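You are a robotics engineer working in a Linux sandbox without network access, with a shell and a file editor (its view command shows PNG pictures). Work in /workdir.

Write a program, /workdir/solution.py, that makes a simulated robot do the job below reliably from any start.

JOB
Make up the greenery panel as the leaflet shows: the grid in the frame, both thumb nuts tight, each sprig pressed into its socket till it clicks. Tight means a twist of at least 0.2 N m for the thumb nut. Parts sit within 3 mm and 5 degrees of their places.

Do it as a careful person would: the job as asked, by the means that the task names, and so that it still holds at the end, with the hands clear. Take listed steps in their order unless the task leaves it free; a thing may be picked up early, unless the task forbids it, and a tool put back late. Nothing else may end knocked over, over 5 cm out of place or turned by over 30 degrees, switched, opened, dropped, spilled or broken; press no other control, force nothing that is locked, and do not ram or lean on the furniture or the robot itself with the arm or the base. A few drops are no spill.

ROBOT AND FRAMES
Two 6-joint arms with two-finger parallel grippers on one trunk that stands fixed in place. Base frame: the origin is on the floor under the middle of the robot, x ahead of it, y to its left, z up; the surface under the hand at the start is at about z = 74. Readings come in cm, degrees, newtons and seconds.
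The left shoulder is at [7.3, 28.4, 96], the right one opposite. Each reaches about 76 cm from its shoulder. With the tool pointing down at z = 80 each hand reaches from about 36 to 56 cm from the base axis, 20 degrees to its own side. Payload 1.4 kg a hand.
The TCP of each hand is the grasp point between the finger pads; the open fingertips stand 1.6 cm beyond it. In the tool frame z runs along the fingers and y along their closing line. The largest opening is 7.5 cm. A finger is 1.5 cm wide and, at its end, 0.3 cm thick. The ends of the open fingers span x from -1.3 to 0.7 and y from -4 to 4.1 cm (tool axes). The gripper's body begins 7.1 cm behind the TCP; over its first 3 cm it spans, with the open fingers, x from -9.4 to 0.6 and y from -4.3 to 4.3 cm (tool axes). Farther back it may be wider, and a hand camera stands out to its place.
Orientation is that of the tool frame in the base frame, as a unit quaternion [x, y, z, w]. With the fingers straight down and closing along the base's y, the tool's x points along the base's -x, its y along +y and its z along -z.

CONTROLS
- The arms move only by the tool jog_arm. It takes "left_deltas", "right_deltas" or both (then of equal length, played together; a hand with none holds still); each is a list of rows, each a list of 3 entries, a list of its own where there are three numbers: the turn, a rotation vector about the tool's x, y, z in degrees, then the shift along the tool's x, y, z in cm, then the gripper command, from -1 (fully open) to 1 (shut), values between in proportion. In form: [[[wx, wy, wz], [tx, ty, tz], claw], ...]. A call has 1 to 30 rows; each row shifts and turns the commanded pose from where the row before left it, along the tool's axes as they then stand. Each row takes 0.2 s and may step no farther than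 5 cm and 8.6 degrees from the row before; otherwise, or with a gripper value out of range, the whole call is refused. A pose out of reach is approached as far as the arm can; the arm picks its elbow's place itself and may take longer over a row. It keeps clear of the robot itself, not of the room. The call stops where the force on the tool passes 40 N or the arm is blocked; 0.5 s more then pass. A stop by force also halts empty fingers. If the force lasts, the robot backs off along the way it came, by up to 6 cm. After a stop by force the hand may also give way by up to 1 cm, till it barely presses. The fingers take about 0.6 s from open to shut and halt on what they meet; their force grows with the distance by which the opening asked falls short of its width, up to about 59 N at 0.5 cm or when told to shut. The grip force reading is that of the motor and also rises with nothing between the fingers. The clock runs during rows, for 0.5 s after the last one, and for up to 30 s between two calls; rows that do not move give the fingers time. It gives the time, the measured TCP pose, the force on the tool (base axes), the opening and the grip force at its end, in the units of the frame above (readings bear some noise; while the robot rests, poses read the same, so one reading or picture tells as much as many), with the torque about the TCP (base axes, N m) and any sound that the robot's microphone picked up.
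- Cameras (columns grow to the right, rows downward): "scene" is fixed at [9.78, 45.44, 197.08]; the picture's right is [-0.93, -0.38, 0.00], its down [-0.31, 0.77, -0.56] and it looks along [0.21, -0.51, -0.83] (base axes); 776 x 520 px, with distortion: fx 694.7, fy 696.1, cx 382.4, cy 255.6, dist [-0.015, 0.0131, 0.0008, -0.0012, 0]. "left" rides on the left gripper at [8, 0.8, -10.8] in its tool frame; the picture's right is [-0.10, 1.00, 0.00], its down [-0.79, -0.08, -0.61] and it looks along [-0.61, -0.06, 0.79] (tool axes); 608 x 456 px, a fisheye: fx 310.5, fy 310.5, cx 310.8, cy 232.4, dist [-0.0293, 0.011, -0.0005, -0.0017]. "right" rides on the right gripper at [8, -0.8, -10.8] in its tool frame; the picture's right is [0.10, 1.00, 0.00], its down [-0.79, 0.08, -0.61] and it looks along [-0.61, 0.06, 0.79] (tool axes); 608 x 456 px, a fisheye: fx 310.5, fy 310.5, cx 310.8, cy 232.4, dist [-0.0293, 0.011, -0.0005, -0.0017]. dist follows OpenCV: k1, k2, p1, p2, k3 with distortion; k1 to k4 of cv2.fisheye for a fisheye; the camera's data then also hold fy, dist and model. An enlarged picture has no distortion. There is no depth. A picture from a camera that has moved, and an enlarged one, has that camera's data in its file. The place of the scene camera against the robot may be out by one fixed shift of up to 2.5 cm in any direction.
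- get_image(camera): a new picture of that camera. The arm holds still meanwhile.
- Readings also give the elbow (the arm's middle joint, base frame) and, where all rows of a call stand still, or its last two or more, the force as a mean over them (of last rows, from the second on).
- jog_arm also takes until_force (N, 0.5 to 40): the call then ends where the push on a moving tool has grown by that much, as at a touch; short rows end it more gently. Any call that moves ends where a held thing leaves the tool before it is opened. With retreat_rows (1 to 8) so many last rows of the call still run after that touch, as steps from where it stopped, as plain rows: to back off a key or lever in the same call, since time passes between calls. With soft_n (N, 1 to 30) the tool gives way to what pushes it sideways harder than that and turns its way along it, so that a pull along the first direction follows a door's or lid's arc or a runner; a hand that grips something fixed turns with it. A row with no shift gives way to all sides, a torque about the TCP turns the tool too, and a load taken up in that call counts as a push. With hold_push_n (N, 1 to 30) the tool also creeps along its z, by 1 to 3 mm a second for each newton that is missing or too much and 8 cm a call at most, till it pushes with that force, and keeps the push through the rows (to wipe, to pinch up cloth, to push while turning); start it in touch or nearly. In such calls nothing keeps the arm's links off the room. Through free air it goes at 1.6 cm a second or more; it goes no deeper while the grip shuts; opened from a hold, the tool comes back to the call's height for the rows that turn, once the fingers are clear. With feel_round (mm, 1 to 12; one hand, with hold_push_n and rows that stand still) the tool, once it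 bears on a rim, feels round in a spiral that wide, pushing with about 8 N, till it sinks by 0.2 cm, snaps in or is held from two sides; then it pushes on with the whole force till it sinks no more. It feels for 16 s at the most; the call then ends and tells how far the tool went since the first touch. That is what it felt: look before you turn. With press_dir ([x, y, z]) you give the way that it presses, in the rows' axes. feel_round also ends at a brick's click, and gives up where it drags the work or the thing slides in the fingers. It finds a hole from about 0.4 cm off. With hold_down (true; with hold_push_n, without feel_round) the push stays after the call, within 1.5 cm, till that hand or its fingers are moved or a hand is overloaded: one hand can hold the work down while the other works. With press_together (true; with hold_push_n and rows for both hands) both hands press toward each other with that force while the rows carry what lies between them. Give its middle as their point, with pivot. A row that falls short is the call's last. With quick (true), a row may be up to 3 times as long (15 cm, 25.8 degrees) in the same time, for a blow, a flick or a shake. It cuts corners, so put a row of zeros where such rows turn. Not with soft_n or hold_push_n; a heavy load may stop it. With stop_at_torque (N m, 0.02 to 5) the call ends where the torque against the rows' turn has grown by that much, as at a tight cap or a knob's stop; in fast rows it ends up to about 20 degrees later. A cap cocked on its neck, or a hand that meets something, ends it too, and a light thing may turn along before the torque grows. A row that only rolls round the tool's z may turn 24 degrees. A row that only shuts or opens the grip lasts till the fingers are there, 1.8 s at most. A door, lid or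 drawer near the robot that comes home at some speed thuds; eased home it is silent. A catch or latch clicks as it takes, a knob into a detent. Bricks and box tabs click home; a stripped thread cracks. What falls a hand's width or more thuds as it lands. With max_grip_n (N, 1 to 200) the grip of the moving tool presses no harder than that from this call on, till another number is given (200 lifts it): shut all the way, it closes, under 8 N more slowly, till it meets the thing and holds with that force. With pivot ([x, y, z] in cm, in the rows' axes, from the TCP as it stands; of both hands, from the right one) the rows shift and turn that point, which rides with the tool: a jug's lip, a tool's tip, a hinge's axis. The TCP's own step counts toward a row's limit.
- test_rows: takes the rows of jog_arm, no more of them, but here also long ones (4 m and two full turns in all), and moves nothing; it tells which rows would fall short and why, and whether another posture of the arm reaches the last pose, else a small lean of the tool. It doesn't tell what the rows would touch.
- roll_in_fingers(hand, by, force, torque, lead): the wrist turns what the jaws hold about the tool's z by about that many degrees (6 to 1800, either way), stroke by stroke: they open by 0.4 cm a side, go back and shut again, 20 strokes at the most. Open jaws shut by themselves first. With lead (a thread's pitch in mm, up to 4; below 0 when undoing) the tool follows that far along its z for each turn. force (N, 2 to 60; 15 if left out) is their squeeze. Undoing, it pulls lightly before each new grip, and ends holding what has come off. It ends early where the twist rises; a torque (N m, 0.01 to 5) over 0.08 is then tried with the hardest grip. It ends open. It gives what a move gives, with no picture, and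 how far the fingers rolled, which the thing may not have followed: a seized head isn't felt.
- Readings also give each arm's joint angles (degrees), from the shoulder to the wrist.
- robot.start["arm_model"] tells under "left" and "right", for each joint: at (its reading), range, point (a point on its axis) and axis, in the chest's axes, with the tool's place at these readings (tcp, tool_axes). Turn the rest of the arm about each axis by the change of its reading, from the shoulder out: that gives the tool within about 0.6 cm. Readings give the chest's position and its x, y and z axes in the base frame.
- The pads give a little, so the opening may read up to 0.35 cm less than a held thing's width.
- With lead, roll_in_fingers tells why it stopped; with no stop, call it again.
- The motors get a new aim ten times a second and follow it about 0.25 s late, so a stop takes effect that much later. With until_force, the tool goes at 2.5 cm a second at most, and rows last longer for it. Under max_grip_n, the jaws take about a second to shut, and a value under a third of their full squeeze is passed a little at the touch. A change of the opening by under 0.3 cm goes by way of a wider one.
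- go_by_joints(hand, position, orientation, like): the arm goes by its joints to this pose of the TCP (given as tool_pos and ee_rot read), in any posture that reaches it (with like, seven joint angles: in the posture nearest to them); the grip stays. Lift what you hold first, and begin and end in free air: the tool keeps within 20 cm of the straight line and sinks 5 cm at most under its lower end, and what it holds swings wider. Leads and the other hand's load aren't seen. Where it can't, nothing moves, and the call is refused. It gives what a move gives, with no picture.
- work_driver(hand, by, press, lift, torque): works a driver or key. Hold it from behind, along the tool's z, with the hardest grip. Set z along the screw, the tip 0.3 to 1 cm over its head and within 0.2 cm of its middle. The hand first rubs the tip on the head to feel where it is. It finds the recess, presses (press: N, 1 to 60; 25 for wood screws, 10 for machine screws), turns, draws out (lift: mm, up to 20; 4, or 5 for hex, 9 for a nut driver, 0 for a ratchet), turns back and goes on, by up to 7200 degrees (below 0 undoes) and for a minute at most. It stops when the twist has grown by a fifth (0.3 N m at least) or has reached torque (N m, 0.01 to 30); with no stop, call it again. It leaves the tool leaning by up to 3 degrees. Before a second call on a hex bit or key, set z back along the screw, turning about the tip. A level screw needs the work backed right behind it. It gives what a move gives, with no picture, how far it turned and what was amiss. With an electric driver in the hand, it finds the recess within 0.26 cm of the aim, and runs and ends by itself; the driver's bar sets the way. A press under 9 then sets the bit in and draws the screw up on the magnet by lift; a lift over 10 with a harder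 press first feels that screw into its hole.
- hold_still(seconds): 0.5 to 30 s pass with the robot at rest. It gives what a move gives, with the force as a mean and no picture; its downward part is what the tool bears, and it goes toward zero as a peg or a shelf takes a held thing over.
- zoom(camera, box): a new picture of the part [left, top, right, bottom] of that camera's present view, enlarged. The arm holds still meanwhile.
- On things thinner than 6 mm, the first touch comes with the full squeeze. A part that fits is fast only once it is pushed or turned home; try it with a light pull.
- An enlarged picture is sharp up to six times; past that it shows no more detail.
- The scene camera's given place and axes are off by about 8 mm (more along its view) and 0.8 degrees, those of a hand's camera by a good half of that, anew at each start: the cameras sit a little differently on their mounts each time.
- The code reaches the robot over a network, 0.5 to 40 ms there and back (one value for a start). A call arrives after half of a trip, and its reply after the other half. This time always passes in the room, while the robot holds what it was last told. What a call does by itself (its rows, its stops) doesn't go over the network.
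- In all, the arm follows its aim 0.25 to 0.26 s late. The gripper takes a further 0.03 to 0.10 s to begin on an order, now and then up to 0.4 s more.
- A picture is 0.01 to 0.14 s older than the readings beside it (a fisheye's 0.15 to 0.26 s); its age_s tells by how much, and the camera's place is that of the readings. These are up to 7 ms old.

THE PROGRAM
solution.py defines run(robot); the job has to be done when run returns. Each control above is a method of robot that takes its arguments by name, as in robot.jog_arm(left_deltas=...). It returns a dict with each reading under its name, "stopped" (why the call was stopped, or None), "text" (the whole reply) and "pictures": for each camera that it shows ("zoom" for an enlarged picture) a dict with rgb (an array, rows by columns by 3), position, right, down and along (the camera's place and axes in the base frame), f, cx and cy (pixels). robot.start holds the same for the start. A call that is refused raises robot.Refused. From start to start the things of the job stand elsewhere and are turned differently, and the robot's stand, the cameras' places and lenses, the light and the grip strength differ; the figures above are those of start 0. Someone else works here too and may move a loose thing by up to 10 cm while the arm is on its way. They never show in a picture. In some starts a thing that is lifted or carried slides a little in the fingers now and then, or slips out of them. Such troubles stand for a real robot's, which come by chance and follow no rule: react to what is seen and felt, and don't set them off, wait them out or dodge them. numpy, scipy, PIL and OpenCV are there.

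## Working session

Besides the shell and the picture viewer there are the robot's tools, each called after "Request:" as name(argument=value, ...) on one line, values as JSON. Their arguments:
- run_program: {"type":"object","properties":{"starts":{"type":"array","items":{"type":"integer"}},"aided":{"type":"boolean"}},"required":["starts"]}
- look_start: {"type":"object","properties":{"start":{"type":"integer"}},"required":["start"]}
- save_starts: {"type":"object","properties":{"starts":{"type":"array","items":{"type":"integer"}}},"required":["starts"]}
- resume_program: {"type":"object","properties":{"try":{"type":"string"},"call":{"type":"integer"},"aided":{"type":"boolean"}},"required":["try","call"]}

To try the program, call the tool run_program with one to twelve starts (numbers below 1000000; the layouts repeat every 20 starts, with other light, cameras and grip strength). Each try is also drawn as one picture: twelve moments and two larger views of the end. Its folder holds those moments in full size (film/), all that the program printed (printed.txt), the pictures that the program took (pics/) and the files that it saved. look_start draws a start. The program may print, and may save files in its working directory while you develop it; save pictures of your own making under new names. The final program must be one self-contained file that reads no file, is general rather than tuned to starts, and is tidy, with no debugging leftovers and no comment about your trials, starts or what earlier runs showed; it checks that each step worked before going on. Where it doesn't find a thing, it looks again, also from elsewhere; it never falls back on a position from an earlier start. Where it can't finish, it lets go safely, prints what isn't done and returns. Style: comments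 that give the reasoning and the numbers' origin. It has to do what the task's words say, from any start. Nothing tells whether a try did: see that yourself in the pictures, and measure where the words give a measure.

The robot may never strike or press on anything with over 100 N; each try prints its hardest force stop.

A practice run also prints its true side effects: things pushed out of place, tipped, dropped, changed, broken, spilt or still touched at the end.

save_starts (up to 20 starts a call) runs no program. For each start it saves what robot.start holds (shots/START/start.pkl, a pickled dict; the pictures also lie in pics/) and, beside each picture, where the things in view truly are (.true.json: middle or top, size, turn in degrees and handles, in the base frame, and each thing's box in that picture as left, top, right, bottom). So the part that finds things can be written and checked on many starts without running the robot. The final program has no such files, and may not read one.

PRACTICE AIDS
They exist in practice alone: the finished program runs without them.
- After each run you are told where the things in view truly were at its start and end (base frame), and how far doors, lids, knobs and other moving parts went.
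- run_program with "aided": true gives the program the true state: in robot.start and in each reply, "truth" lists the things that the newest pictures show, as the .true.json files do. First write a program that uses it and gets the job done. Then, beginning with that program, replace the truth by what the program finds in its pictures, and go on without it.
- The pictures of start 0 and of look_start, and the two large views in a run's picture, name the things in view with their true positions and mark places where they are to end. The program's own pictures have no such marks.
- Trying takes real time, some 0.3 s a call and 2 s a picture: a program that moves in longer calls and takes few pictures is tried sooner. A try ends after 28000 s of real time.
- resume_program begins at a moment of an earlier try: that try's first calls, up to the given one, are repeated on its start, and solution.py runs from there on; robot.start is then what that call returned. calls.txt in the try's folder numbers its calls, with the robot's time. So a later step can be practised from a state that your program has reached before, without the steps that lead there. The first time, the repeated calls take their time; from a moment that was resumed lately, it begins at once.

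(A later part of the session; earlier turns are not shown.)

```bash
cd /workdir; cat src/60_arm.py src/70_world.py
```

```text
# ---------------------------------------------------------------------------
# Self-calibration
# ---------------------------------------------------------------------------

class Panel:
    """The frame or the grid as it lies level in one place. Its sightings calibrate the arms."""

    def __init__(self, shape, T, z):
        self.shape, self.z = shape, z
        self.place = np.array([T[0, 3], T[1, 3], yaw_of(T)])

    @property
    def T(self):
        return flat_pose(*self.place, self.z)


class Calibration:
    """Finds the arms' errors and the panels' places that agree with all sightings."""

    def __init__(self, arms):
        self.sightings = {arm: [] for arm in arms}
        self.panels = []

    def add(self, pic, panel, fit):
        if panel not in self.panels:
            self.panels.append(panel)
        # The arm's model itself is good to about 0.12 degrees and 0.05 cm.
        weight = np.linalg.inv(np.linalg.cholesky(fit.covariance + np.diag([0.12] * 3 + [0.05] * 3) ** 2))
        self.sightings[pic.arm].append((pic.q, inv(pic.T) @ fit.T, self.panels.index(panel), weight))

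    def solve(self):
        arms = [arm for arm, seen in self.sightings.items() if seen]
        data = [[np.array(column) for column in zip(*self.sightings[arm])] for arm in arms]
        count = len(arms) * len(ArmErrors.SPREAD)

        def split(y):
            return y[:count].reshape(len(arms), -1) * ArmErrors.SPREAD, y[count:].reshape(-1, 3)

        def misses(y):
            errors, places = split(y)
            panels = inv(np.array([flat_pose(*place, panel.z) for place, panel in zip(places, self.panels)]))
            parts = [y[:count]]
            for arm, x, (q, in_camera, index, weight) in zip(arms, errors, data):
                off = panels[index] @ arm.errors.tool(q, x) @ arm.errors.mount(x) @ in_camera
                miss = np.einsum("nij,nj->ni", weight, np.hstack([rotvec(off[:, :3, :3]), off[:, :3, 3]]))
                parts.append((miss / (1 + (norm(miss)[:, None] / 5) ** 2) ** 0.4).ravel())   # a wrong one fades out
            return np.concatenate(parts)

        start = [arm.errors.values / ArmErrors.SPREAD for arm in arms] + [panel.place for panel in self.panels]
        errors, places = split(least_squares(misses, np.concatenate(start), ftol=1e-3, max_nfev=25).x)
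        for arm, x in zip(arms, errors):
            arm.errors.values = x
        for panel, place in zip(self.panels, places):
            panel.place = place


# ---------------------------------------------------------------------------
# Moving an arm
# ---------------------------------------------------------------------------

FULL_GAP = 7.5


class Arm:
    """One arm with its camera. Poses given to it and read from T are true ones, not readings."""

    def __init__(self, robot, hand):
        self.robot, self.hand = robot, hand
        self.errors = ArmErrors(hand)
        self.lens = Picture(robot.start["pictures"][hand], None)
        self.tint = table_colour(self.lens.rgb)
        self.claw, self.heard = -1.0, ""
        self.read(robot.start)

    def read(self, reply):
        self.reply = reply
        self.reading = pose(Rotation.from_quat(self.value("ee_rot")).as_matrix(), self.value("tool_pos"))
        self.q = inverse(self.hand, self.reading)     # finer than the rounded joint angles
        self.gap = self.value("finger_gap")
        self.heard += "".join(line for line in reply["text"].splitlines() if line.startswith("heard"))
        return reply

    def value(self, name):
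        return self.reply[f"{self.hand}_{name}"]

    @property
    def T(self):
        return self.errors.tool(self.q)

    def jog(self, steps, **options):
        """Play (turn, shift) rows, 30 to a call, until they end or a call is stopped."""
        rows = [[list(map(float, turn)), list(map(float, move)), self.claw] for turn, move in steps]
        for first in range(0, len(rows), 30):
            self.read(self.robot.jog_arm(**{f"{self.hand}_deltas": rows[first:first + 30]}, **options))
            if self.reply["stopped"]:
                break
        return self.reply

    def follow(self, path, stride=3.0, turn=8.0, **options):
        """Go through the poses in straight pieces, at most stride cm and turn degrees a row."""
        steps, here = [], self.reading
        for there in self.errors.reading(np.array(path)):
            way, spin = there[:3, 3] - here[:3, 3], rotvec(here[:3, :3].T @ there[:3, :3])
            n = int(max(norm(way) / stride, norm(spin) / turn)) + 1
            steps += [(spin / n, way / n @ here[:3, :3] @ rot(spin * i / n)) for i in range(n)]
            here = there
        return self.jog(steps, **options)

    def move(self, T, stride=1.5, **options):
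        return self.follow([T], stride, **options)

    def move_by(self, way, stride=1.5, **options):
        n = int(norm(way) / stride) + 1
        return self.jog([(ZERO, np.divide(way, n) @ self.T[:3, :3])] * n, **options)

    def settle(self, T, within=0.1):
        """Go to T; small corrections take out the 1 to 2 mm that friction leaves. False if something is in the way."""
        for _ in range(5):
            off = inv(self.T) @ T
            spin = rotvec(off[:3, :3])
            if norm((T - self.T)[:3, 3] * [1, 1, 0.5]) < within and norm(spin) < 0.7:
                break
            if norm(off[:3, 3]) > 0.4 or norm(spin) > 2:
                self.move(T, 0.7)
            else:
                self.jog([(0.7 * spin, 0.7 * off[:3, 3])])
            if self.reply["stopped"] or not self.is_at(T):
                log('BLOCKED', (self.T - T)[:3, 3], self.value('wrist_force'))
                return False
        return True

    def lower(self, T, force):
        """Go straight down to the height of T or till it pushes with force; gives the height still left."""
        for _ in range(2):         # a brush that is over at once stops a call as well
            left = self.T[2, 3] - T[2, 3]
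            if left > 0.05 and not self.move_by(-left * UP, 0.2, until_force=force)["stopped"]:
                break
        return self.T[2, 3] - T[2, 3]

    def ease_down(self, T, force):
        """Sink toward T in short steps that also steer sideways, till it is there, pushes with force or clicks.

        A step into something adds about 5 N, and at rest friction shows as up to 3 N. The hand
        gives way to what pushes it sideways harder than that.
        """
        unloaded = np.clip(self.value("wrist_force")[2], -3, 3)
        for _ in range(18):
            off, push = (T - self.T)[:3, 3], np.array(self.value("wrist_force"))
            if off[2] > -0.05:
                return
            self.move_by([*(0.6 * off + 0.02 * (push - np.clip(push, -3, 3)))[:2], -0.16])
            if self.value("wrist_force")[2] - unloaded > force or "snap" in self.reply["text"]:
                return

    def pause(self, rows=1):
        """Stand still; a hand camera's picture is up to 0.26 s old."""
        return self.jog([(ZERO, ZERO)] * rows)

    def set_gap(self, gap):
        self.claw = float(np.clip(1 - 2 * gap / FULL_GAP, -1, 1))
        for _ in range(3):
            if abs(self.gap - gap) > 0.15:
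                self.pause()

    def shut(self, force):
        self.claw = 1.0
        return self.jog([(ZERO, ZERO)] * 2, max_grip_n=force)

    def look(self):
        return Picture(self.robot.get_image(camera=self.hand)["pictures"][self.hand], self.tint, self)

    def zoom(self, point, radius):
        """An enlarged picture of the room within radius of a point."""
        centre = apply(inv(self.T @ self.errors.mount()), point)
        uv = self.lens.pixels(centre + radius * np.array([[1, 0, 0], [-1, 0, 0], [0, 1, 0], [0, -1, 0]]))
        box = np.clip([uv.min(0), uv.max(0)], [[0, 0], [8, 8]], [self.lens.size - 8, self.lens.size])
        return Picture(self.robot.zoom(camera=self.hand, box=box.ravel().tolist())["pictures"]["zoom"], self.tint, self)

    def station(self, azimuth, radius, z, heading=0.0, lean=0.0):
        """A tool pose given round the shoulder; heading counts from the arm's own direction."""
        return pose(hand_axes(azimuth + heading, lean),
                    shoulder(self.hand) * [1, 1, 0] + [radius * cosd(azimuth), radius * sind(azimuth), z])

    def sweep(self, start, end):
        """Poses on the way round the shoulder from start to end."""
        ends = []
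        for T in (start, end):
            offset = T[:3, 3] - shoulder(self.hand)
            azimuth = atan2d(offset[1], offset[0])
            turns = Rotation.from_matrix(about(2, -azimuth) @ T[:3, :3] @ about(1, 180)).as_euler("ZYX", True)
            ends.append([azimuth, norm(offset[:2]), offset[2], *turns])
        change = np.abs(np.subtract(*ends))
        count = int(max(norm(change / [4.5, 3.5, 3.5, 1e3, 1e3, 1e3]), norm(change[3:]) / 7.5)) + 2
        azimuth, radius, z, yaw, pitch, roll = np.linspace(*ends, count).T
        path = pose(about(2, azimuth + yaw) @ about(1, pitch) @ about(0, roll) @ about(1, 180),
                    shoulder(self.hand) + np.column_stack([radius * cosd(azimuth), radius * sind(azimuth), z]))
        outward = np.column_stack([cosd(azimuth), sind(azimuth), 0 * z])
        for _ in range(4):
            path[:, :3, 3] += outward * np.maximum(1.5 - self.foot_clearance(path), 0)[:, None]
        return path

    def foot_clearance(self, poses):
        """How far the camera is from where the robot stops it, 11 cm from the axis of the arm's own foot."""
        return norm((poses @ [9.0, 0, -12.8, 1])[..., :2] - shoulder(self.hand)[:2]) - 11

    def is_at(self, T):
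        off = inv(self.T) @ T
        return norm(off[:3, 3]) < 1.2 and norm(rotvec(off[:3, :3])) < 4

    def reachable(self, poses):
        """The poses, drawn in toward the shoulder and tilted as far as the joints' ranges demand."""
        inward = unit((shoulder(self.hand) - poses[:, :3, 3]) * [1, 1, 0])
        for _ in range(40):
            q = inverse(self.hand, self.errors.reading(poses))
            too_far = q[:, 2:3] < JOINT_LOW[2]
            if not too_far.any():
                break
            poses = shift(0.4 * too_far * inward) @ poses
        return self.errors.tool(np.clip(q, JOINT_LOW, JOINT_HIGH))

    def shy(self):
        """Back away upward and toward the middle of the arm's reach: nothing stands there."""
        offset = (self.T[:3, 3] - shoulder(self.hand)) * [1, 1, 0]
        self.move_by(np.clip(32 - norm(offset), -4, 4) * unit(offset) + 3 * UP, 1.0)


# ---------------------------------------------------------------------------
# Finding the loose parts, and what stands in the hands' way
# ---------------------------------------------------------------------------

WORK_LOW, WORK_HIGH = (10, -85), (85, 70)      # corners of the part of the table that is searched
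LIKELY, CERTAIN = 0.55, 0.75                   # values of head_scores


class Thing:
    """A nut or a sprig. centre is the middle of its head; axis points from its foot to there."""

    def __init__(self, kind, centre):
        self.kind, self.centre, self.axis = kind, np.asarray(centre, float), UP
        self.fitted = False

    @property
    def T(self):
        return pose(swing(UP, self.axis), self.centre)

    def balls(self):
        """Middles and radii of balls that hold it: the head, and the foot unless that is under it."""
        foot = [(self.centre - (self.kind.height - 0.7) * self.axis, 0.8)] if self.axis[2] < 0.9 else []
        return [(self.centre, self.kind.radius)] + foot


def circle(count, radius):
    angles = np.arange(count) * 360 / count
    return radius * np.column_stack([cosd(angles), sind(angles)])


def head_scores(pics, kind, points):
    """How well a head of this kind at each point agrees with the pictures (1 at best).

    A head is a disc of its colour and size with no more of that colour round it. A corner of
    something large in the same colour reaches about 0.6.
    """
    total, weights = np.zeros(len(points)), np.zeros(len(points))
    disc = np.vstack([circle(4, 0.35), circle(12, 0.75)]) * (kind.radius - 0.1)
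    halo = circle(14, kind.radius + 0.7)
    for pic in pics:
        T = pic.T
        uv, distance = pic.project(points), norm(points - T[:3, 3])
        steepness = (T[2, 3] - points[:, 2]) / distance
        k = np.flatnonzero(pic.sees(uv) & (steepness > 0.35))
        inner, outer = (uv[k, None] + ring * (pic.focal[0] / distance[k, None, None]) for ring in (disc, halo))
        own = pic.mask(kind.colour)
        # A green stem or another sprig in front of the head tells nothing either way.
        known = 1 - np.max([pic.mask(name) for name in ("yellow", "boxwood") if name != kind.colour], 0)
        filled = sample(own, inner).mean(1) / np.maximum(sample(known, inner).mean(1), 0.5)
        weight = sample(pic.clear, outer).mean(1) ** 4 * steepness[k] ** 2
        total[k] += weight * (np.minimum(filled, 1) - sample(own, outer).mean(1))
        weights[k] += weight
    return total / (weights + 0.02)


def find_heads(pics, kind, low=WORK_LOW, high=WORK_HIGH):
    """(score, place) of everything that looks like a head of this kind, the best first."""
    xs, ys = (np.arange(a, b, 0.5) for a, b in zip(low, high))
    points = lattice(xs, ys, [TABLE + kind.height - dz for dz in ([0.1] if kind == NUT else [0, 1.3])])
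    scores = head_scores(pics, kind, points).reshape(len(xs), len(ys), -1)
    peaks = np.flatnonzero((scores == ndimage.maximum_filter(scores, 11)) & (scores > 0.4))
    return sorted(zip(scores.flat[peaks], points[peaks]), key=lambda found: -found[0])


DIRECTIONS = np.concatenate([np.insert(circle(int(90 * sind(tilt)) + 1, sind(tilt)), 2, cosd(tilt), 1)
                             for tilt in range(0, 181, 4)])


def stem_scores(pics, kind, centre):
    """How well a sprig's axis in each of DIRECTIONS agrees with the pictures.

    Each picture gives up to 0.5 where it shows the stem, down to -0.5 where it shows none,
    and 0 where the stem would be hidden.
    """
    total, along = np.zeros(len(DIRECTIONS)), np.linspace(0.15, STEM_LENGTH - 0.15, 5)[:, None] - SPRIG_HEIGHT
    spine = centre + along * DIRECTIONS[:, None]
    for pic in pics:
        eye = pic.T[:3, 3] - centre
        across = np.cross(DIRECTIONS, eye)[:, None]
        green = [sample(pic.mask("stem"), pic.project(spine + d * unit(across))) for d in (-0.6, -0.12, 0.12, 0.6)]
        beyond = sample(pic.mask("stem"), pic.project(centre - (SPRIG_HEIGHT + 0.45) * DIRECTIONS[:, None]))
        own_eye = np.stack([norm(across), 0 * norm(across), DIRECTIONS[:, None] @ eye], -1)
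        shown = Stem(kind).shows(along * UP, own_eye) & pic.sees(pic.project(spine))
        end_on = unit(own_eye)[..., 2] > cosd(40)     # then the collar lies behind it, as green as itself
        apart = np.where(end_on, 0.5, 1 - (green[0] + green[3] + beyond) / 2)
        total += np.mean(shown * np.minimum((green[1] + green[2]) / 2 - 0.5, apart / 2), 1)
    return total


def fit_stem(pics, kind, centre, scores):
    """The best of the fits that start from the most likely of DIRECTIONS, 12 degrees apart."""
    fits, scores = [], scores.copy()
    for _ in range(8):
        axis = DIRECTIONS[scores.argmax()]
        scores[DIRECTIONS @ axis > cosd(12)] = -np.inf
        fits.append(fit_near(pics, Stem(kind), pose(swing(UP, axis), centre), (8, 0), 0.12, 0.12, (0.5, 0.3, 0.2, 0.12)))
    return max(fits, key=lambda fit: fit.count * fit.support)


# The robot's own base plate, which reaches over the table's edge: its corners and its top.
PLATE_LOW, PLATE_HIGH, PLATE_TOP = (-9.0, -44.0), (16.0, 44.0), 86.0


class Room:
    """A height map of all that must not be touched, apart from the nuts and sprigs.

    A place is free where some picture shows the table behind it; above 2 cm, wood counts
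    as free too, as the frame and the sprig holder are no higher. Other work is taken to be
    5.5 cm high. Pale things beyond the frame are leaflets on stands that slope at 60 degrees.
    """
    ORIGIN, CELL = np.array([-10.0, -95.0, TABLE]), 0.5
    SHAPE = (220, 350, 60)

    def __init__(self, pics, things, frame):
        cells = self.ORIGIN + self.CELL * lattice(range(self.SHAPE[0]), range(self.SHAPE[1]), [0])
        cells = cells.reshape(*self.SHAPE[:2], 3)
        height, solid = np.zeros(self.SHAPE[:2]), np.ones(self.SHAPE[:2], bool)
        for level, top in ((0.7, 2.0), (2.3, 3.8), (3.8, 5.5)):
            free, seen, pale = np.zeros((3,) + self.SHAPE[:2])
            for pic in pics:
                uv = pic.project(cells + level * UP)
                sees = sample(self.bare(pic, things), uv) > 0.99
                ground = pic.mask("table") + (level > FRAME_RIM) * pic.mask("wood")
                free += sees * (sample(cv2.morphologyEx(ground, cv2.MORPH_CLOSE, np.ones((5, 5))), uv) > 0.7)
                pale += sees * sample(pic.mask("white"), uv)
                seen += sees
            solid &= ndimage.binary_opening((free <= 0.15 * seen) & (seen > 0), iterations=1)
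            height[solid] = top
            if level < FRAME_RIM:
                table, paper = (ndimage.binary_opening(votes > 0.6 * seen, iterations=3) for votes in (free, pale))
        in_frame = apply(inv(frame), cells)
        away = frame[:3, 1] * np.sign(frame[:3, 1] @ frame[:3, 3])
        depth = (cells - frame[:3, 3]) @ away
        height[depth < np.percentile(depth[table], 0.5) + 0.7] = 0      # the floor before the table's edge
        beyond = (height > 0) & (depth > FRAME_OUTER[1] + 4)
        stand = ndimage.binary_fill_holes(ndimage.binary_propagation(paper & beyond, mask=beyond)).astype(np.float32)
        slope = [sample(stand, self.index(cells - run * away)[..., 1::-1]) for run in np.arange(0, 16, self.CELL)]
        height = np.where(stand, np.cumprod(slope, 0).sum(0) * self.CELL * np.tan(np.radians(60)), height)
        height[np.all(np.abs(in_frame[..., :2]) < np.add(FRAME_OUTER, 0.2), -1)] = FRAME_RIM
        height[np.all(np.abs(in_frame[..., :2]) < FRAME_INNER, -1)] = 0
        height[np.all((cells[..., :2] > PLATE_LOW) & (cells[..., :2] < PLATE_HIGH), -1)] = PLATE_TOP - TABLE
        self.height, self.cells = height, cells
        self.elbow_room = ndimage.distance_transform_edt(ndimage.binary_closing(table, iterations=3)
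                                                         & (height == 0)) * self.CELL
        filled = np.arange(self.SHAPE[2]) * self.CELL <= height[..., None] - 0.01
        self.distances = ((ndimage.distance_transform_edt(~filled) - ndimage.distance_transform_edt(filled))
                          * self.CELL - self.CELL / 2).astype(np.float32)
        self.skyline = (TABLE + ndimage.maximum_filter(height, 7)).astype(np.float32)

    @staticmethod
    def bare(pic, things):
        """Where the picture shows neither the hand nor one of the things."""
        bare = pic.clear.copy()
        for thing in things:
            radius = (thing.kind.radius + 0.9) * pic.focal[0] / norm(thing.centre - pic.T[:3, 3])
            cv2.circle(bare, tuple(pic.project(thing.centre).astype(int).tolist()), int(radius) + 2, 0, -1)
        return bare

    def index(self, points):
        return (points - self.ORIGIN) / self.CELL

    def distance(self, points):
        return ndimage.map_coordinates(self.distances, np.moveaxis(self.index(points), -1, 0), order=1, mode="nearest")

    def top(self, points):
        """The greatest height within 1.5 cm of each point."""
        return sample(self.skyline, self.index(points)[..., 1::-1])


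def hand_points(hand, gap):
    """Points on the hand's surface in the tool frame, and the room to be left round each."""
    rows = []
    for side in (1, -1):
        corners = finger_corners(side, gap)
        for a, b, count in ((0, 8, 9), (2, 4, 7), (4, 6, 4), (2, 8, 6)):
            rows += [(*p, 0.0) for face in (0, 1) for p in np.linspace(corners[a + face], corners[b + face], count)]
    rows += [(*p, 0.8) for p in lattice(np.linspace(-11.2, 0.6, 5), np.linspace(-4.6, 4.6, 4), [-6.6, -10.2])]
    rows += [(*p, 5.0) for p in lattice([-4.4], [0], [-16, -20, -24])]                   # the wrist's motors
    rows += [(x, -0.8 * SIDE[hand], -12.8, r) for x, r in ((3, 1.0), (6, 1.0), (9, 2.4))]   # the camera on its rod
    return np.array(rows)[:, :3], np.array(rows)[:, 3]
```

```bash
cd /workdir; cat src/80_cell.py; cat src/90_job.py
```

```text
# ---------------------------------------------------------------------------
# The work cell: looking round, choosing grips and travelling
# ---------------------------------------------------------------------------

# Where the hands look from: azimuth, radius, height, heading and lean, for the right arm; the
# left one mirrors them. The far ones pass over the leaflets. The last is the place of rest.
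LOOKOUTS = [(50, 22, 96, -20, 0), (45, 36, 104, 25, 25), (20, 36, 104, -30, 20), (0, 22, 96, 25, 0),
            (-15, 37, 104, 20, 28), (-40, 34, 104, -10, 15), (-35, 22, 96, -15, 0)]
HEADINGS = np.arange(-180.0, 180.0, 10.0)


class Cell:
    def __init__(self, robot):
        self.robot = robot
        self.arms = [Arm(robot, hand) for hand in SIDE]
        self.calibration = Calibration(self.arms)
        self.frame = self.grid = self.loose_grid = self.room = self.busy = None
        self.things, self.tours = [], 0

    # -- Looking round ------------------------------------------------------

    def lookout(self, arm, azimuth, radius, z, heading, lean):
        return arm.station(SIDE[arm.hand] * azimuth, radius, z, SIDE[arm.hand] * heading, lean)

    def tour(self, arm):
        """A picture from each lookout. The hand is turned a little differently on each tour."""
        pics, self.tours = [], self.tours + 1
        for azimuth, radius, z, heading, lean in LOOKOUTS:
            goal = self.lookout(arm, azimuth, radius, z, heading + 20 * sind(50 * max(self.tours - 2, 0)), lean)
            arm.follow(arm.reachable(arm.sweep(arm.T, goal)), 4.5, 8.5)
            arm.pause()
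            pics.append(arm.look())
        return pics

    def survey(self):
        """Look over the table, calibrate cameras and arms, and note where everything stands."""
        pics, self.calibration = [], Calibration(self.arms)
        for arm in sorted(self.arms, key=lambda arm: abs(arm.T[1, 3])):     # the one in the middle makes way
            own = self.tour(arm)
            arm.errors.mount_at_tips = find_mount(arm.hand, own)
            pics += own
        self.grid, self.frame = (self.find_panel(pics, shape) for shape in (Grid, Frame))
        self.calibration.solve()
        self.calibration = Calibration(self.arms)      # once more, now that the cameras are known better
        for panel, pic in itertools.product((self.grid, self.frame), pics):
            self.sight(pic, panel)
        self.calibration.solve()
        self.things = [Thing(kind, place) for kind in (NUT, *PLANTING)
                       for score, place in find_heads(pics, kind)[:kind.count] if score > LIKELY]
        log_heads(pics)
        self.room, self.loose_grid = Room(pics, self.things, self.frame.T), self.grid.T

    def find_panel(self, pics, shape):
        fits = [(pic, fit_panel(pic, shape, match_from_above(pic, shape, TABLE))) for pic in pics]
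        fits = [(pic, fit) for pic, fit in fits if fit]
        if not fits:
            raise Trouble(f"the {shape.__name__.lower()} is nowhere to be seen")
        panel = Panel(shape, max((fit for _, fit in fits), key=lambda fit: fit.count * fit.support).T, TABLE)
        for pic, fit in fits:
            if norm(fit.T[:3, 3] - panel.T[:3, 3]) < 6:
                self.sight(pic, panel, fit.T @ flat_pose(0, 0, 180 * (fit.T[:3, 0] @ panel.T[:3, 0] < 0), 0))
        return panel

    def sight(self, pic, panel, guess=None):
        fit = fit_panel(pic, panel.shape, panel.T if guess is None else guess, (0.8, 0.5, 0.3, 0.2))
        if fit:
            self.calibration.add(pic, panel, fit)
        return fit

    def views(self, arm, target, distance, count, leans=(-15, 0, 15, 30, 45)):
        """Pictures of a point from count sides, as different as the arm can manage."""
        R = hand_axes(*lattice(HEADINGS, leans).T)
        # The fingers hide the picture's lower half, so the point is put 18 degrees above its middle.
        poses = pose(R, target - R @ apply(arm.errors.mount(), distance * np.array([0, -sind(18), cosd(18)])))
        cost = self.cost(arm, shift(-2 * UP) @ poses, FULL_GAP)
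        cost += 5 * self.hidden(arm, poses, target)
        poses = poses[cost < min(cost.min() + 1, 10)]
        novelty = -norm((poses - arm.T)[:, :3, :3]).sum(1)
        for taken in range(count if len(poses) else 0):
            T = poses[novelty.argmax()]
            novelty = np.minimum(norm((poses - T)[:, :3, :3]) @ [1, 0, 2], novelty if taken else np.inf)
            self.travel(arm, T)
            yield arm.look()

    def hidden(self, arm, poses, target):
        """For each pose, whether something stands between the hand's camera and the target."""
        line = np.linspace(poses[..., :3, :] @ arm.errors.mount()[:, 3], target, 20)[:-3]
        hidden = self.room.distance(line) < 0.3
        for thing in self.things:
            if norm(thing.centre - target) > 1:
                hidden |= norm(line - thing.centre) < thing.kind.radius + 0.8
        return hidden.any(0)

    def look_round(self):
        """New pictures of the whole table from both arms."""
        pics = []
        for arm in self.arms:
            arm.set_gap(FULL_GAP)
            self.travel(arm, self.lookout(arm, *LOOKOUTS[0]))
            pics += self.tour(arm)
        return pics

    # -- Choosing poses and travelling --------------------------------------

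    def clearance(self, arm, poses, gap, ignore=None):
        """The least distance between the hand and anything else, for each pose."""
        points, room = hand_points(arm.hand, gap)
        points = apply(poses, points)
        distance = np.minimum(self.room.distance(points), points[..., 2] - TABLE + 0.4)
        for thing in self.things:
            for centre, radius in thing.balls() if thing is not ignore else ():
                offset = points - centre
                offset[..., 2] = np.maximum(offset[..., 2], 0)     # the hand comes and goes from above
                distance = np.minimum(distance, norm(offset) - radius)
        return (distance - room).min(-1)

    def reach(self, arm, poses, rise=3.5):
        """The joints' least distance from their stops, in the poses and a little above them."""
        return np.minimum(*(joint_margin(inverse(arm.hand, arm.errors.reading(shift(z * UP) @ poses)))
                            for z in (0, rise)))

    def cost(self, arm, poses, gap, ignore=None):
        """0 for a pose that is easy to reach and well clear of all things; about 10 where it would touch."""
        margin = self.reach(arm, poses)
        cost, able = np.full(margin.shape, np.inf), (margin > 0) & (arm.foot_clearance(poses) > 1.5)
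        if able.any():
            lack = np.maximum(1.0 - self.clearance(arm, poses[able], gap, ignore), 0)
            cost[able] = 10 * lack ** 2 + 4 * np.maximum(1 - margin[able] / 15, 0) ** 2
        return cost

    def travel(self, arm, goal, load=None):
        """Go up, round the shoulder and down to the goal; load holds points of what is carried."""
        if self.busy not in (None, arm):
            self.rest(self.busy)
        self.busy, start = arm, arm.T
        path = np.concatenate([[start], arm.sweep(start, goal), [goal]])
        points, room = hand_points(arm.hand, arm.gap)
        for spread in (5, 1, 1, 1, 1):     # keeping within reach moves the hand over other things
            at = apply(path, points)
            lift = (np.maximum(self.skyline(at, room) - at[..., 2], -0.5 - self.room.distance(at)) + room).max(1)
            if load is not None:
                tops = self.skyline(apply(path, load), 0.5)
                tops[tops == PLATE_TOP] = TABLE     # what lies under the plate's rim stays under it
                lift = np.maximum(lift, (tops - apply(path, load)[..., 2]).max(1))
            path[:, 2, 3] = np.maximum(path[:, 2, 3], ndimage.maximum_filter1d(path[:, 2, 3] + lift + 1.5, spread))
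            path = arm.reachable(path)
        rise, fall = (raised(T, min(3.0, above_it[2, 3] - T[2, 3])) for T, above_it in ((start, path[0]), (goal, path[-1])))
        log_path(self, arm, path)
        arm.follow([rise, *path, fall, goal], 4.0)
        if arm.reply["stopped"] or arm.pause()["stopped"] or not arm.is_at(goal):
            log('SHORT', goal[:3, 3], arm.T[:3, 3], arm.q, inverse(arm.hand, goal))
            arm.shy()
            raise Trouble(f"the {arm.hand} hand did not get to its place")

    def skyline(self, points, room):
        """The height of whatever stands near each point."""
        tops = self.room.top(points)
        for thing in self.things:
            for centre, radius in thing.balls():
                tops = np.maximum(tops, (norm(points[..., :2] - centre[:2]) < radius + room + 2) * (centre[2] + radius))
        return np.maximum(tops, TABLE + STUD_TOP)

    def rest(self, arm):
        self.travel(arm, self.lookout(arm, *LOOKOUTS[-1]))
        self.busy = None


# ---------------------------------------------------------------------------
# The job
# ---------------------------------------------------------------------------

PINCH = np.array([0.0, 0.0, 1.0])      # the middle of the fingertips' flat ends, in the tool frame
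GRID_MANNER = Manner(PINCH, 3.0, 4.0, (0,), range(0, 50, 10), 0)
GRID_POINTS = lattice(np.linspace(-12.7, 12.7, 9), np.linspace(-8, 8, 6), [0])
TIGHT = 0.38                           # N m: the 0.2 asked, and what friction may add to the reading


def pinch(heading, lean, foot):
    """Poses in which the fingertips hold an upright round thing and end level with its point foot."""
    R = hand_axes(heading, lean)
    drop = np.maximum(0.7 * sind(lean), -0.45 * sind(lean)) + 0.6 * cosd(lean)
    return pose(R, foot + np.multiply.outer(drop, UP) - R @ PINCH)


class Job(Handler):
    def __init__(self, robot):
        super().__init__(robot)
        self.studied, self.nuts = set(), {}

    def steps(self):
        """The leaflet's steps in their order."""
        yield "finding the parts", self.survey
        yield "the grid in the frame", self.seat_grid
        for name, x in (("first", STUD_X), ("second", -STUD_X)):
            yield f"the {name} thumb nut", partial(self.fasten, x)
        for kind in PLANTING:
            for number in range(kind.count):
                yield f"{kind.name} {number + 1}", partial(self.plant, kind)

    def do(self):
        steps = list(self.steps())
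        while steps and self.attempt(*steps[0], 6):
            del steps[0]
            checkpoint(self, len(steps))
        if self.busy:
            self.attempt("drawing back", partial(self.rest, self.busy), 3)
        print("Not done: " + ", ".join(name for name, _ in steps) if steps else "The panel is made up.")

    def attempt(self, name, step, times):
        for _ in range(times):
            try:
                log('==', name, self.arms[0].reply['time_s'], self.arms[1].reply['time_s'])
                step()
                return True
            except (Trouble, self.robot.Refused) as trouble:
                print(f"{name}: {trouble}")
                log('TROUBLE', trouble)
                self.let_go()
        return False

    def let_go(self):
        """Empty the hand safely after a step has gone wrong."""
        arm = self.busy
        if self.held:
            try:
                self.check_grip()
                self.lay_down()
            except (Trouble, self.robot.Refused):
                thing = self.held
                self.release(arm, manner(thing.kind))
                thing.centre[2], thing.axis = TABLE + thing.kind.height, UP
        elif arm and arm.claw == 1:
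            if arm.gap > 0.5:
                arm.lower(raised(arm.T, TABLE + 2 - arm.T[2, 3]), 6)
            self.release(arm, GRID_MANNER)

    # -- The grid -----------------------------------------------------------

    def plan_grid(self, grid):
        """The arm, its pose on one of the grid's sockets, and the grid's pose in the frame."""
        index, heading, lean = lattice(range(len(SOCKETS)), HEADINGS, GRID_MANNER.leans).T
        sockets = SOCKETS[index.astype(int)]
        poses = pinch(heading, lean, np.column_stack([sockets, np.full(len(index), BAR + 0.2)]))
        # Best is a grip at the middle, where the grid hangs level, with an eye to either side of the camera.
        awkward = lean / 15 + norm(sockets) / 2 + np.abs(cosd(heading))
        plans = []
        for arm, turn in itertools.product(self.arms, (0, 180)):
            seat = flat_pose(0, 0, turn, FRAME_FLOOR)
            cost = awkward + sum(self.cost(arm, T @ poses, GRID_MANNER.opening) for T in (grid, self.frame.T @ seat))
            plans.append((cost.min(), arm, poses[cost.argmin()], seat))
        cost, *plan = min(plans, key=lambda plan: plan[0])
        if np.isinf(cost):
            raise Trouble("the grid is out of reach")
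        return plan

    def locate_grid(self, arm, near):
        """The grid's pose, looked for near a pose and then everywhere."""
        arm.set_gap(FULL_GAP)
        for look in (lambda: self.views(arm, near[:3, 3], 27, 2), self.look_round):
            for pic in look():
                guesses = [near] + [match_from_above(pic, Grid, TABLE + z) for z in (0, FRAME_RIM)]
                fits = [fit for fit in (fit_panel(pic, Grid, guess) for guess in guesses) if fit]
                if fits:
                    return max(fits, key=lambda fit: fit.count).T
        raise Trouble("the grid is nowhere to be seen")

    def is_seated(self, grid):
        """Both eyes are round their studs and down on the back board; on a stud's top one is 1.8 cm higher."""
        eyes = np.abs(apply(inv(self.frame.T) @ grid, [[STUD_X, 0, 0], [-STUD_X, 0, 0]]))
        log('eyes', eyes.ravel())
        return bool(np.all(np.abs(eyes - [STUD_X, 0, FRAME_FLOOR]) < [0.7, 0.7, 0.45]))

    def seat_grid(self):
        for _ in range(4):
            arm = self.plan_grid(self.loose_grid)[0]
            self.loose_grid = self.locate_grid(arm, self.loose_grid)
            if self.is_seated(self.loose_grid):
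                self.grid = Panel(Grid, self.loose_grid, TABLE + FRAME_FLOOR)
                return
            arm, grip, seat = self.plan_grid(self.loose_grid)
            if arm not in self.studied:
                for pic in self.views(arm, self.frame.T[:3, 3], 27, 3):
                    self.sight(pic, self.frame)
                self.calibration.solve()
            if self.take_grid(arm, grip):
                self.lay_grid(arm, inv(grip), seat)
        raise Trouble("the grid does not go down over the studs")

    def take_grid(self, arm, grip):
        arm.set_gap(GRID_MANNER.opening)
        self.travel(arm, raised(self.loose_grid @ grip, 5))
        for height in (1.8, 0):
            fit = fit_panel(arm.look(), Grid, self.loose_grid)
            if not fit:
                return False
            self.loose_grid = fit.T
            arm.settle(raised(fit.T @ grip, height))
        arm.shut(200)
        if arm.gap < SOCKET_RADIUS:
            raise Trouble("the fingers missed the grid")
        arm.move_by(3 * UP, 0.7)
        arm.pause()
        return True

    def lay_grid(self, arm, in_hand, seat):
        """Carry the held grid to the frame and lower its eyes over the studs."""

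        def held(pics):
            fit = fit_near(pics, Grid, arm.T @ in_hand, (4, 4), 0.5, 0.5, (1.0, 0.6, 0.35, 0.2, 0.12))
            log('held', fit.count, fit.support, fit.x)
            if arm.gap < SOCKET_RADIUS or fit.support < 0.35:
                raise Trouble("the grid slipped in the fingers")
            return inv(arm.T) @ fit.T

        in_hand, frame = held([arm.look()]), self.frame.T
        try:
            self.travel(arm, raised(frame @ seat @ inv(in_hand), 3.2), apply(in_hand, GRID_POINTS))
            for attempt in range(7):
                zooms = [arm.zoom(apply(frame, [x, 0, STUD_TOP]), 3) for x in (STUD_X, -STUD_X)]
                in_hand = held([arm.look(), *zooms])
                fit = fit_near(zooms, Studs, frame, (0.1, 1), 0.4, 0.07, (0.8, 0.4, 0.2, 0.1))
                log('studs', fit.count, fit.support, fit.x)
                if fit.support > 0.3:
                    frame = fit.T
                home = frame @ seat @ inv(in_hand)
                arm.settle(raised(home, STUD_TOP - FRAME_FLOOR + 0.3), 0.06)
                if attempt:        # the first look only brings the eyes close over the studs
                    left = arm.lower(raised(home, -0.2), 5)
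                    log('left', left, (arm.T - home)[:3, 3])
                    if left < 0.6:
                        break
        finally:
            self.loose_grid = arm.T @ in_hand
        self.release(arm, GRID_MANNER)

    def study(self, arm):
        """Calibrate an arm on the seated grid before it first works there."""
        if arm not in self.studied:
            arm.set_gap(FULL_GAP)
            for pic in self.views(arm, self.grid.T[:3, 3], 24, 4, (0, 15, 30)):
                fit = self.sight(pic, self.grid)
                log('study', fit and fit.support, fit and fit.x)
            self.calibration.solve()
            self.studied.add(arm)

    # -- The nuts -----------------------------------------------------------

    def fasten(self, x):
        if x not in self.nuts:
            self.nuts[x] = self.set_nut(x)
        self.tighten(x)
        # The frame has a little play between its stops, and turning the nut may have moved it.
        self.grid, self.studied = Panel(Grid, self.grid.T, self.grid.z), set()

    def set_nut(self, x):
        """Put a nut on a stud, where it sinks by 0.38 cm before its thread begins."""
        top = [x, 0, STUD_TOP - FRAME_FLOOR]
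        self.fetch(NUT, apply(self.grid.T, top))
        arm, nut = self.busy, self.held

        def find_stud(zoom, _):
            fit = fit_near([arm.look(), zoom], Grid, self.grid.T, (0.15, 0.3), 0.2, 0.06, (0.5, 0.3, 0.2, 0.12))
            log(' grid', fit.count, fit.support, fit.x)
            return apply(fit.T, top)

        stud = self.mate(apply(self.grid.T, top), find_stud, 0.24)
        self.release(arm, NUT_MANNER._replace(hover=0))
        nut.fitted, nut.axis, nut.centre = True, UP, stud + (EYE_TOP + NUT.height - top[2]) * UP
        return nut

    def stroke(self, arm, nut):
        """The hand poses of the longest clockwise stroke round a nut.

        At a lean of 12 degrees the wrist stays nearly over the nut; more lean reaches farther.
        """
        offset, strokes = nut.centre - shoulder(arm.hand), [(-np.inf, [])]
        headings = atan2d(offset[1], offset[0]) + np.arange(104, -105, -8)
        for lean in (12, 0, 20, 28, 36):
            poses = pinch(headings, np.full(len(headings), lean), nut.centre - 0.4 * UP)
            runs, count = ndimage.label(self.cost(arm, raised(poses, 1), NUT_MANNER.opening, nut) < 2.5)
            strokes += [(np.sum(runs == run) - abs(lean - 12) / 4, poses[runs == run]) for run in range(1, count + 1)]
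        return max(strokes, key=lambda stroke: stroke[0])[1]

    def tighten(self, x):
        """Run the nut down stroke by stroke (6.3 turns), then twist it tight in small steps."""
        nut = self.nuts[x]
        arm = max(self.arms, key=lambda arm: len(self.stroke(arm, nut)) * (1.5 if arm is self.busy else 1))
        self.study(arm)
        stroke = self.stroke(arm, nut)
        if len(stroke) < 6:
            raise Trouble("there is no room to turn the nut")
        log('stroke', len(stroke), stroke[0][:3, 2])

        def grip_afresh(force):
            arm.set_gap(NUT_MANNER.opening)
            arm.follow(stroke[norm((stroke - arm.T)[:, :3, 1]).argmin()::-1], 4.5, 8.5)
            arm.settle(stroke[0], 0.2)
            arm.shut(force)
            if arm.gap < NUT.radius:
                self.nuts.pop(x).fitted = False
                raise Trouble("the nut is not on its stud")

        if norm(arm.T[:3, 3] - nut.centre) > 2.5:
            self.travel(arm, raised(stroke[0], 2.5))
        turned = 0
        while turned < 4500:
            grip_afresh(30)
            # The hand sinks by 0.1 cm in a stroke, so the nut is pressed lightly into its thread.
            arm.follow(shift(np.linspace(ZERO, -0.1 * UP, len(stroke) - 1)) @ stroke[1:], 4.5, 8.5, stop_at_torque=0.25)
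            turned += 8 * (len(stroke) - 1)
            log(' turned', turned, arm.value('wrist_force'), arm.value('moment')[2], arm.gap, bool(arm.reply['stopped']))
            if arm.reply["stopped"] or turned > 2600:
                grip_afresh(200)
                if self.twist(arm, nut):
                    break
        else:
            raise Trouble("the nut does not get tight")
        self.release(arm, NUT_MANNER)
        fit = fit_near([arm.zoom(nut.centre, 3)], Nut, nut.T, (1, 0), 0.08, 0.5, (0.6, 0.3, 0.2))
        log('nut', fit.support, fit.x)
        if fit.support < 0.35 or fit.x[5] > 0.35:
            raise Trouble("the nut is not down on the grid")

    @staticmethod
    def twist(arm, nut):
        """Turn by 2 degrees at a time; True once the nut has twice in a row stood up to TIGHT."""
        step = pose(about(2, -2), nut.centre) @ shift(-nut.centre)
        torques = [0]
        for _ in range(18):
            arm.move(step @ arm.T)
            torques.append(arm.value("moment")[2])
            if min(torques[-2:]) > TIGHT:
                break
        log('twist', torques)
        return min(torques[-2:]) > TIGHT

    # -- The sprigs ---------------------------------------------------------

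    def plant(self, kind):
        """Fit a sprig into the farthest free socket for its kind, so that none is later in the hand's way."""
        tops = [np.array([*xy, SOCKET_TOP]) for xy in PLANTING[kind]]
        free = [top for top in tops if not any(thing.fitted and norm((thing.centre - apply(self.grid.T, top))[:2]) < 2
                                               for thing in self.things)]
        top = max(free, key=lambda top: norm(apply(self.grid.T, top) - shoulder("right")))
        self.fetch(kind, apply(self.grid.T, top))
        arm, sprig = self.busy, self.held

        def find_socket(zoom, near):
            fit = fit_near([zoom], Socket, shift(near), (0, 0), 0.25, 0.04, (0.5, 0.3, 0.15, 0.1))
            log(' socket', fit.count, fit.support, fit.x[3:])
            return fit.T[:3, 3] if fit.support > 0.35 else near

        arm.heard = ""
        socket = self.mate(apply(self.grid.T, top), find_socket, 0.5)
        home = raised(arm.T, socket[2] - STEM_LENGTH - apply(arm.T @ self.in_hand, Stem.TIP)[2])
        if "snap" not in arm.heard:
            arm.ease_down(raised(home, -0.6), 18)     # it clicks at about 7 N, more if the stem rubs
        log(' press', (arm.T - home)[:3, 3], arm.value('wrist_force'), arm.heard)
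        if "snap" not in arm.heard:
            arm.move_by(2.5 * UP, 0.5)
            raise Trouble(f"the {kind.name} does not click")
        sprig.fitted = True
        self.release(arm, SPRIG_MANNER._replace(opening=5.2))


def run(robot):
    Job(robot).do()
```

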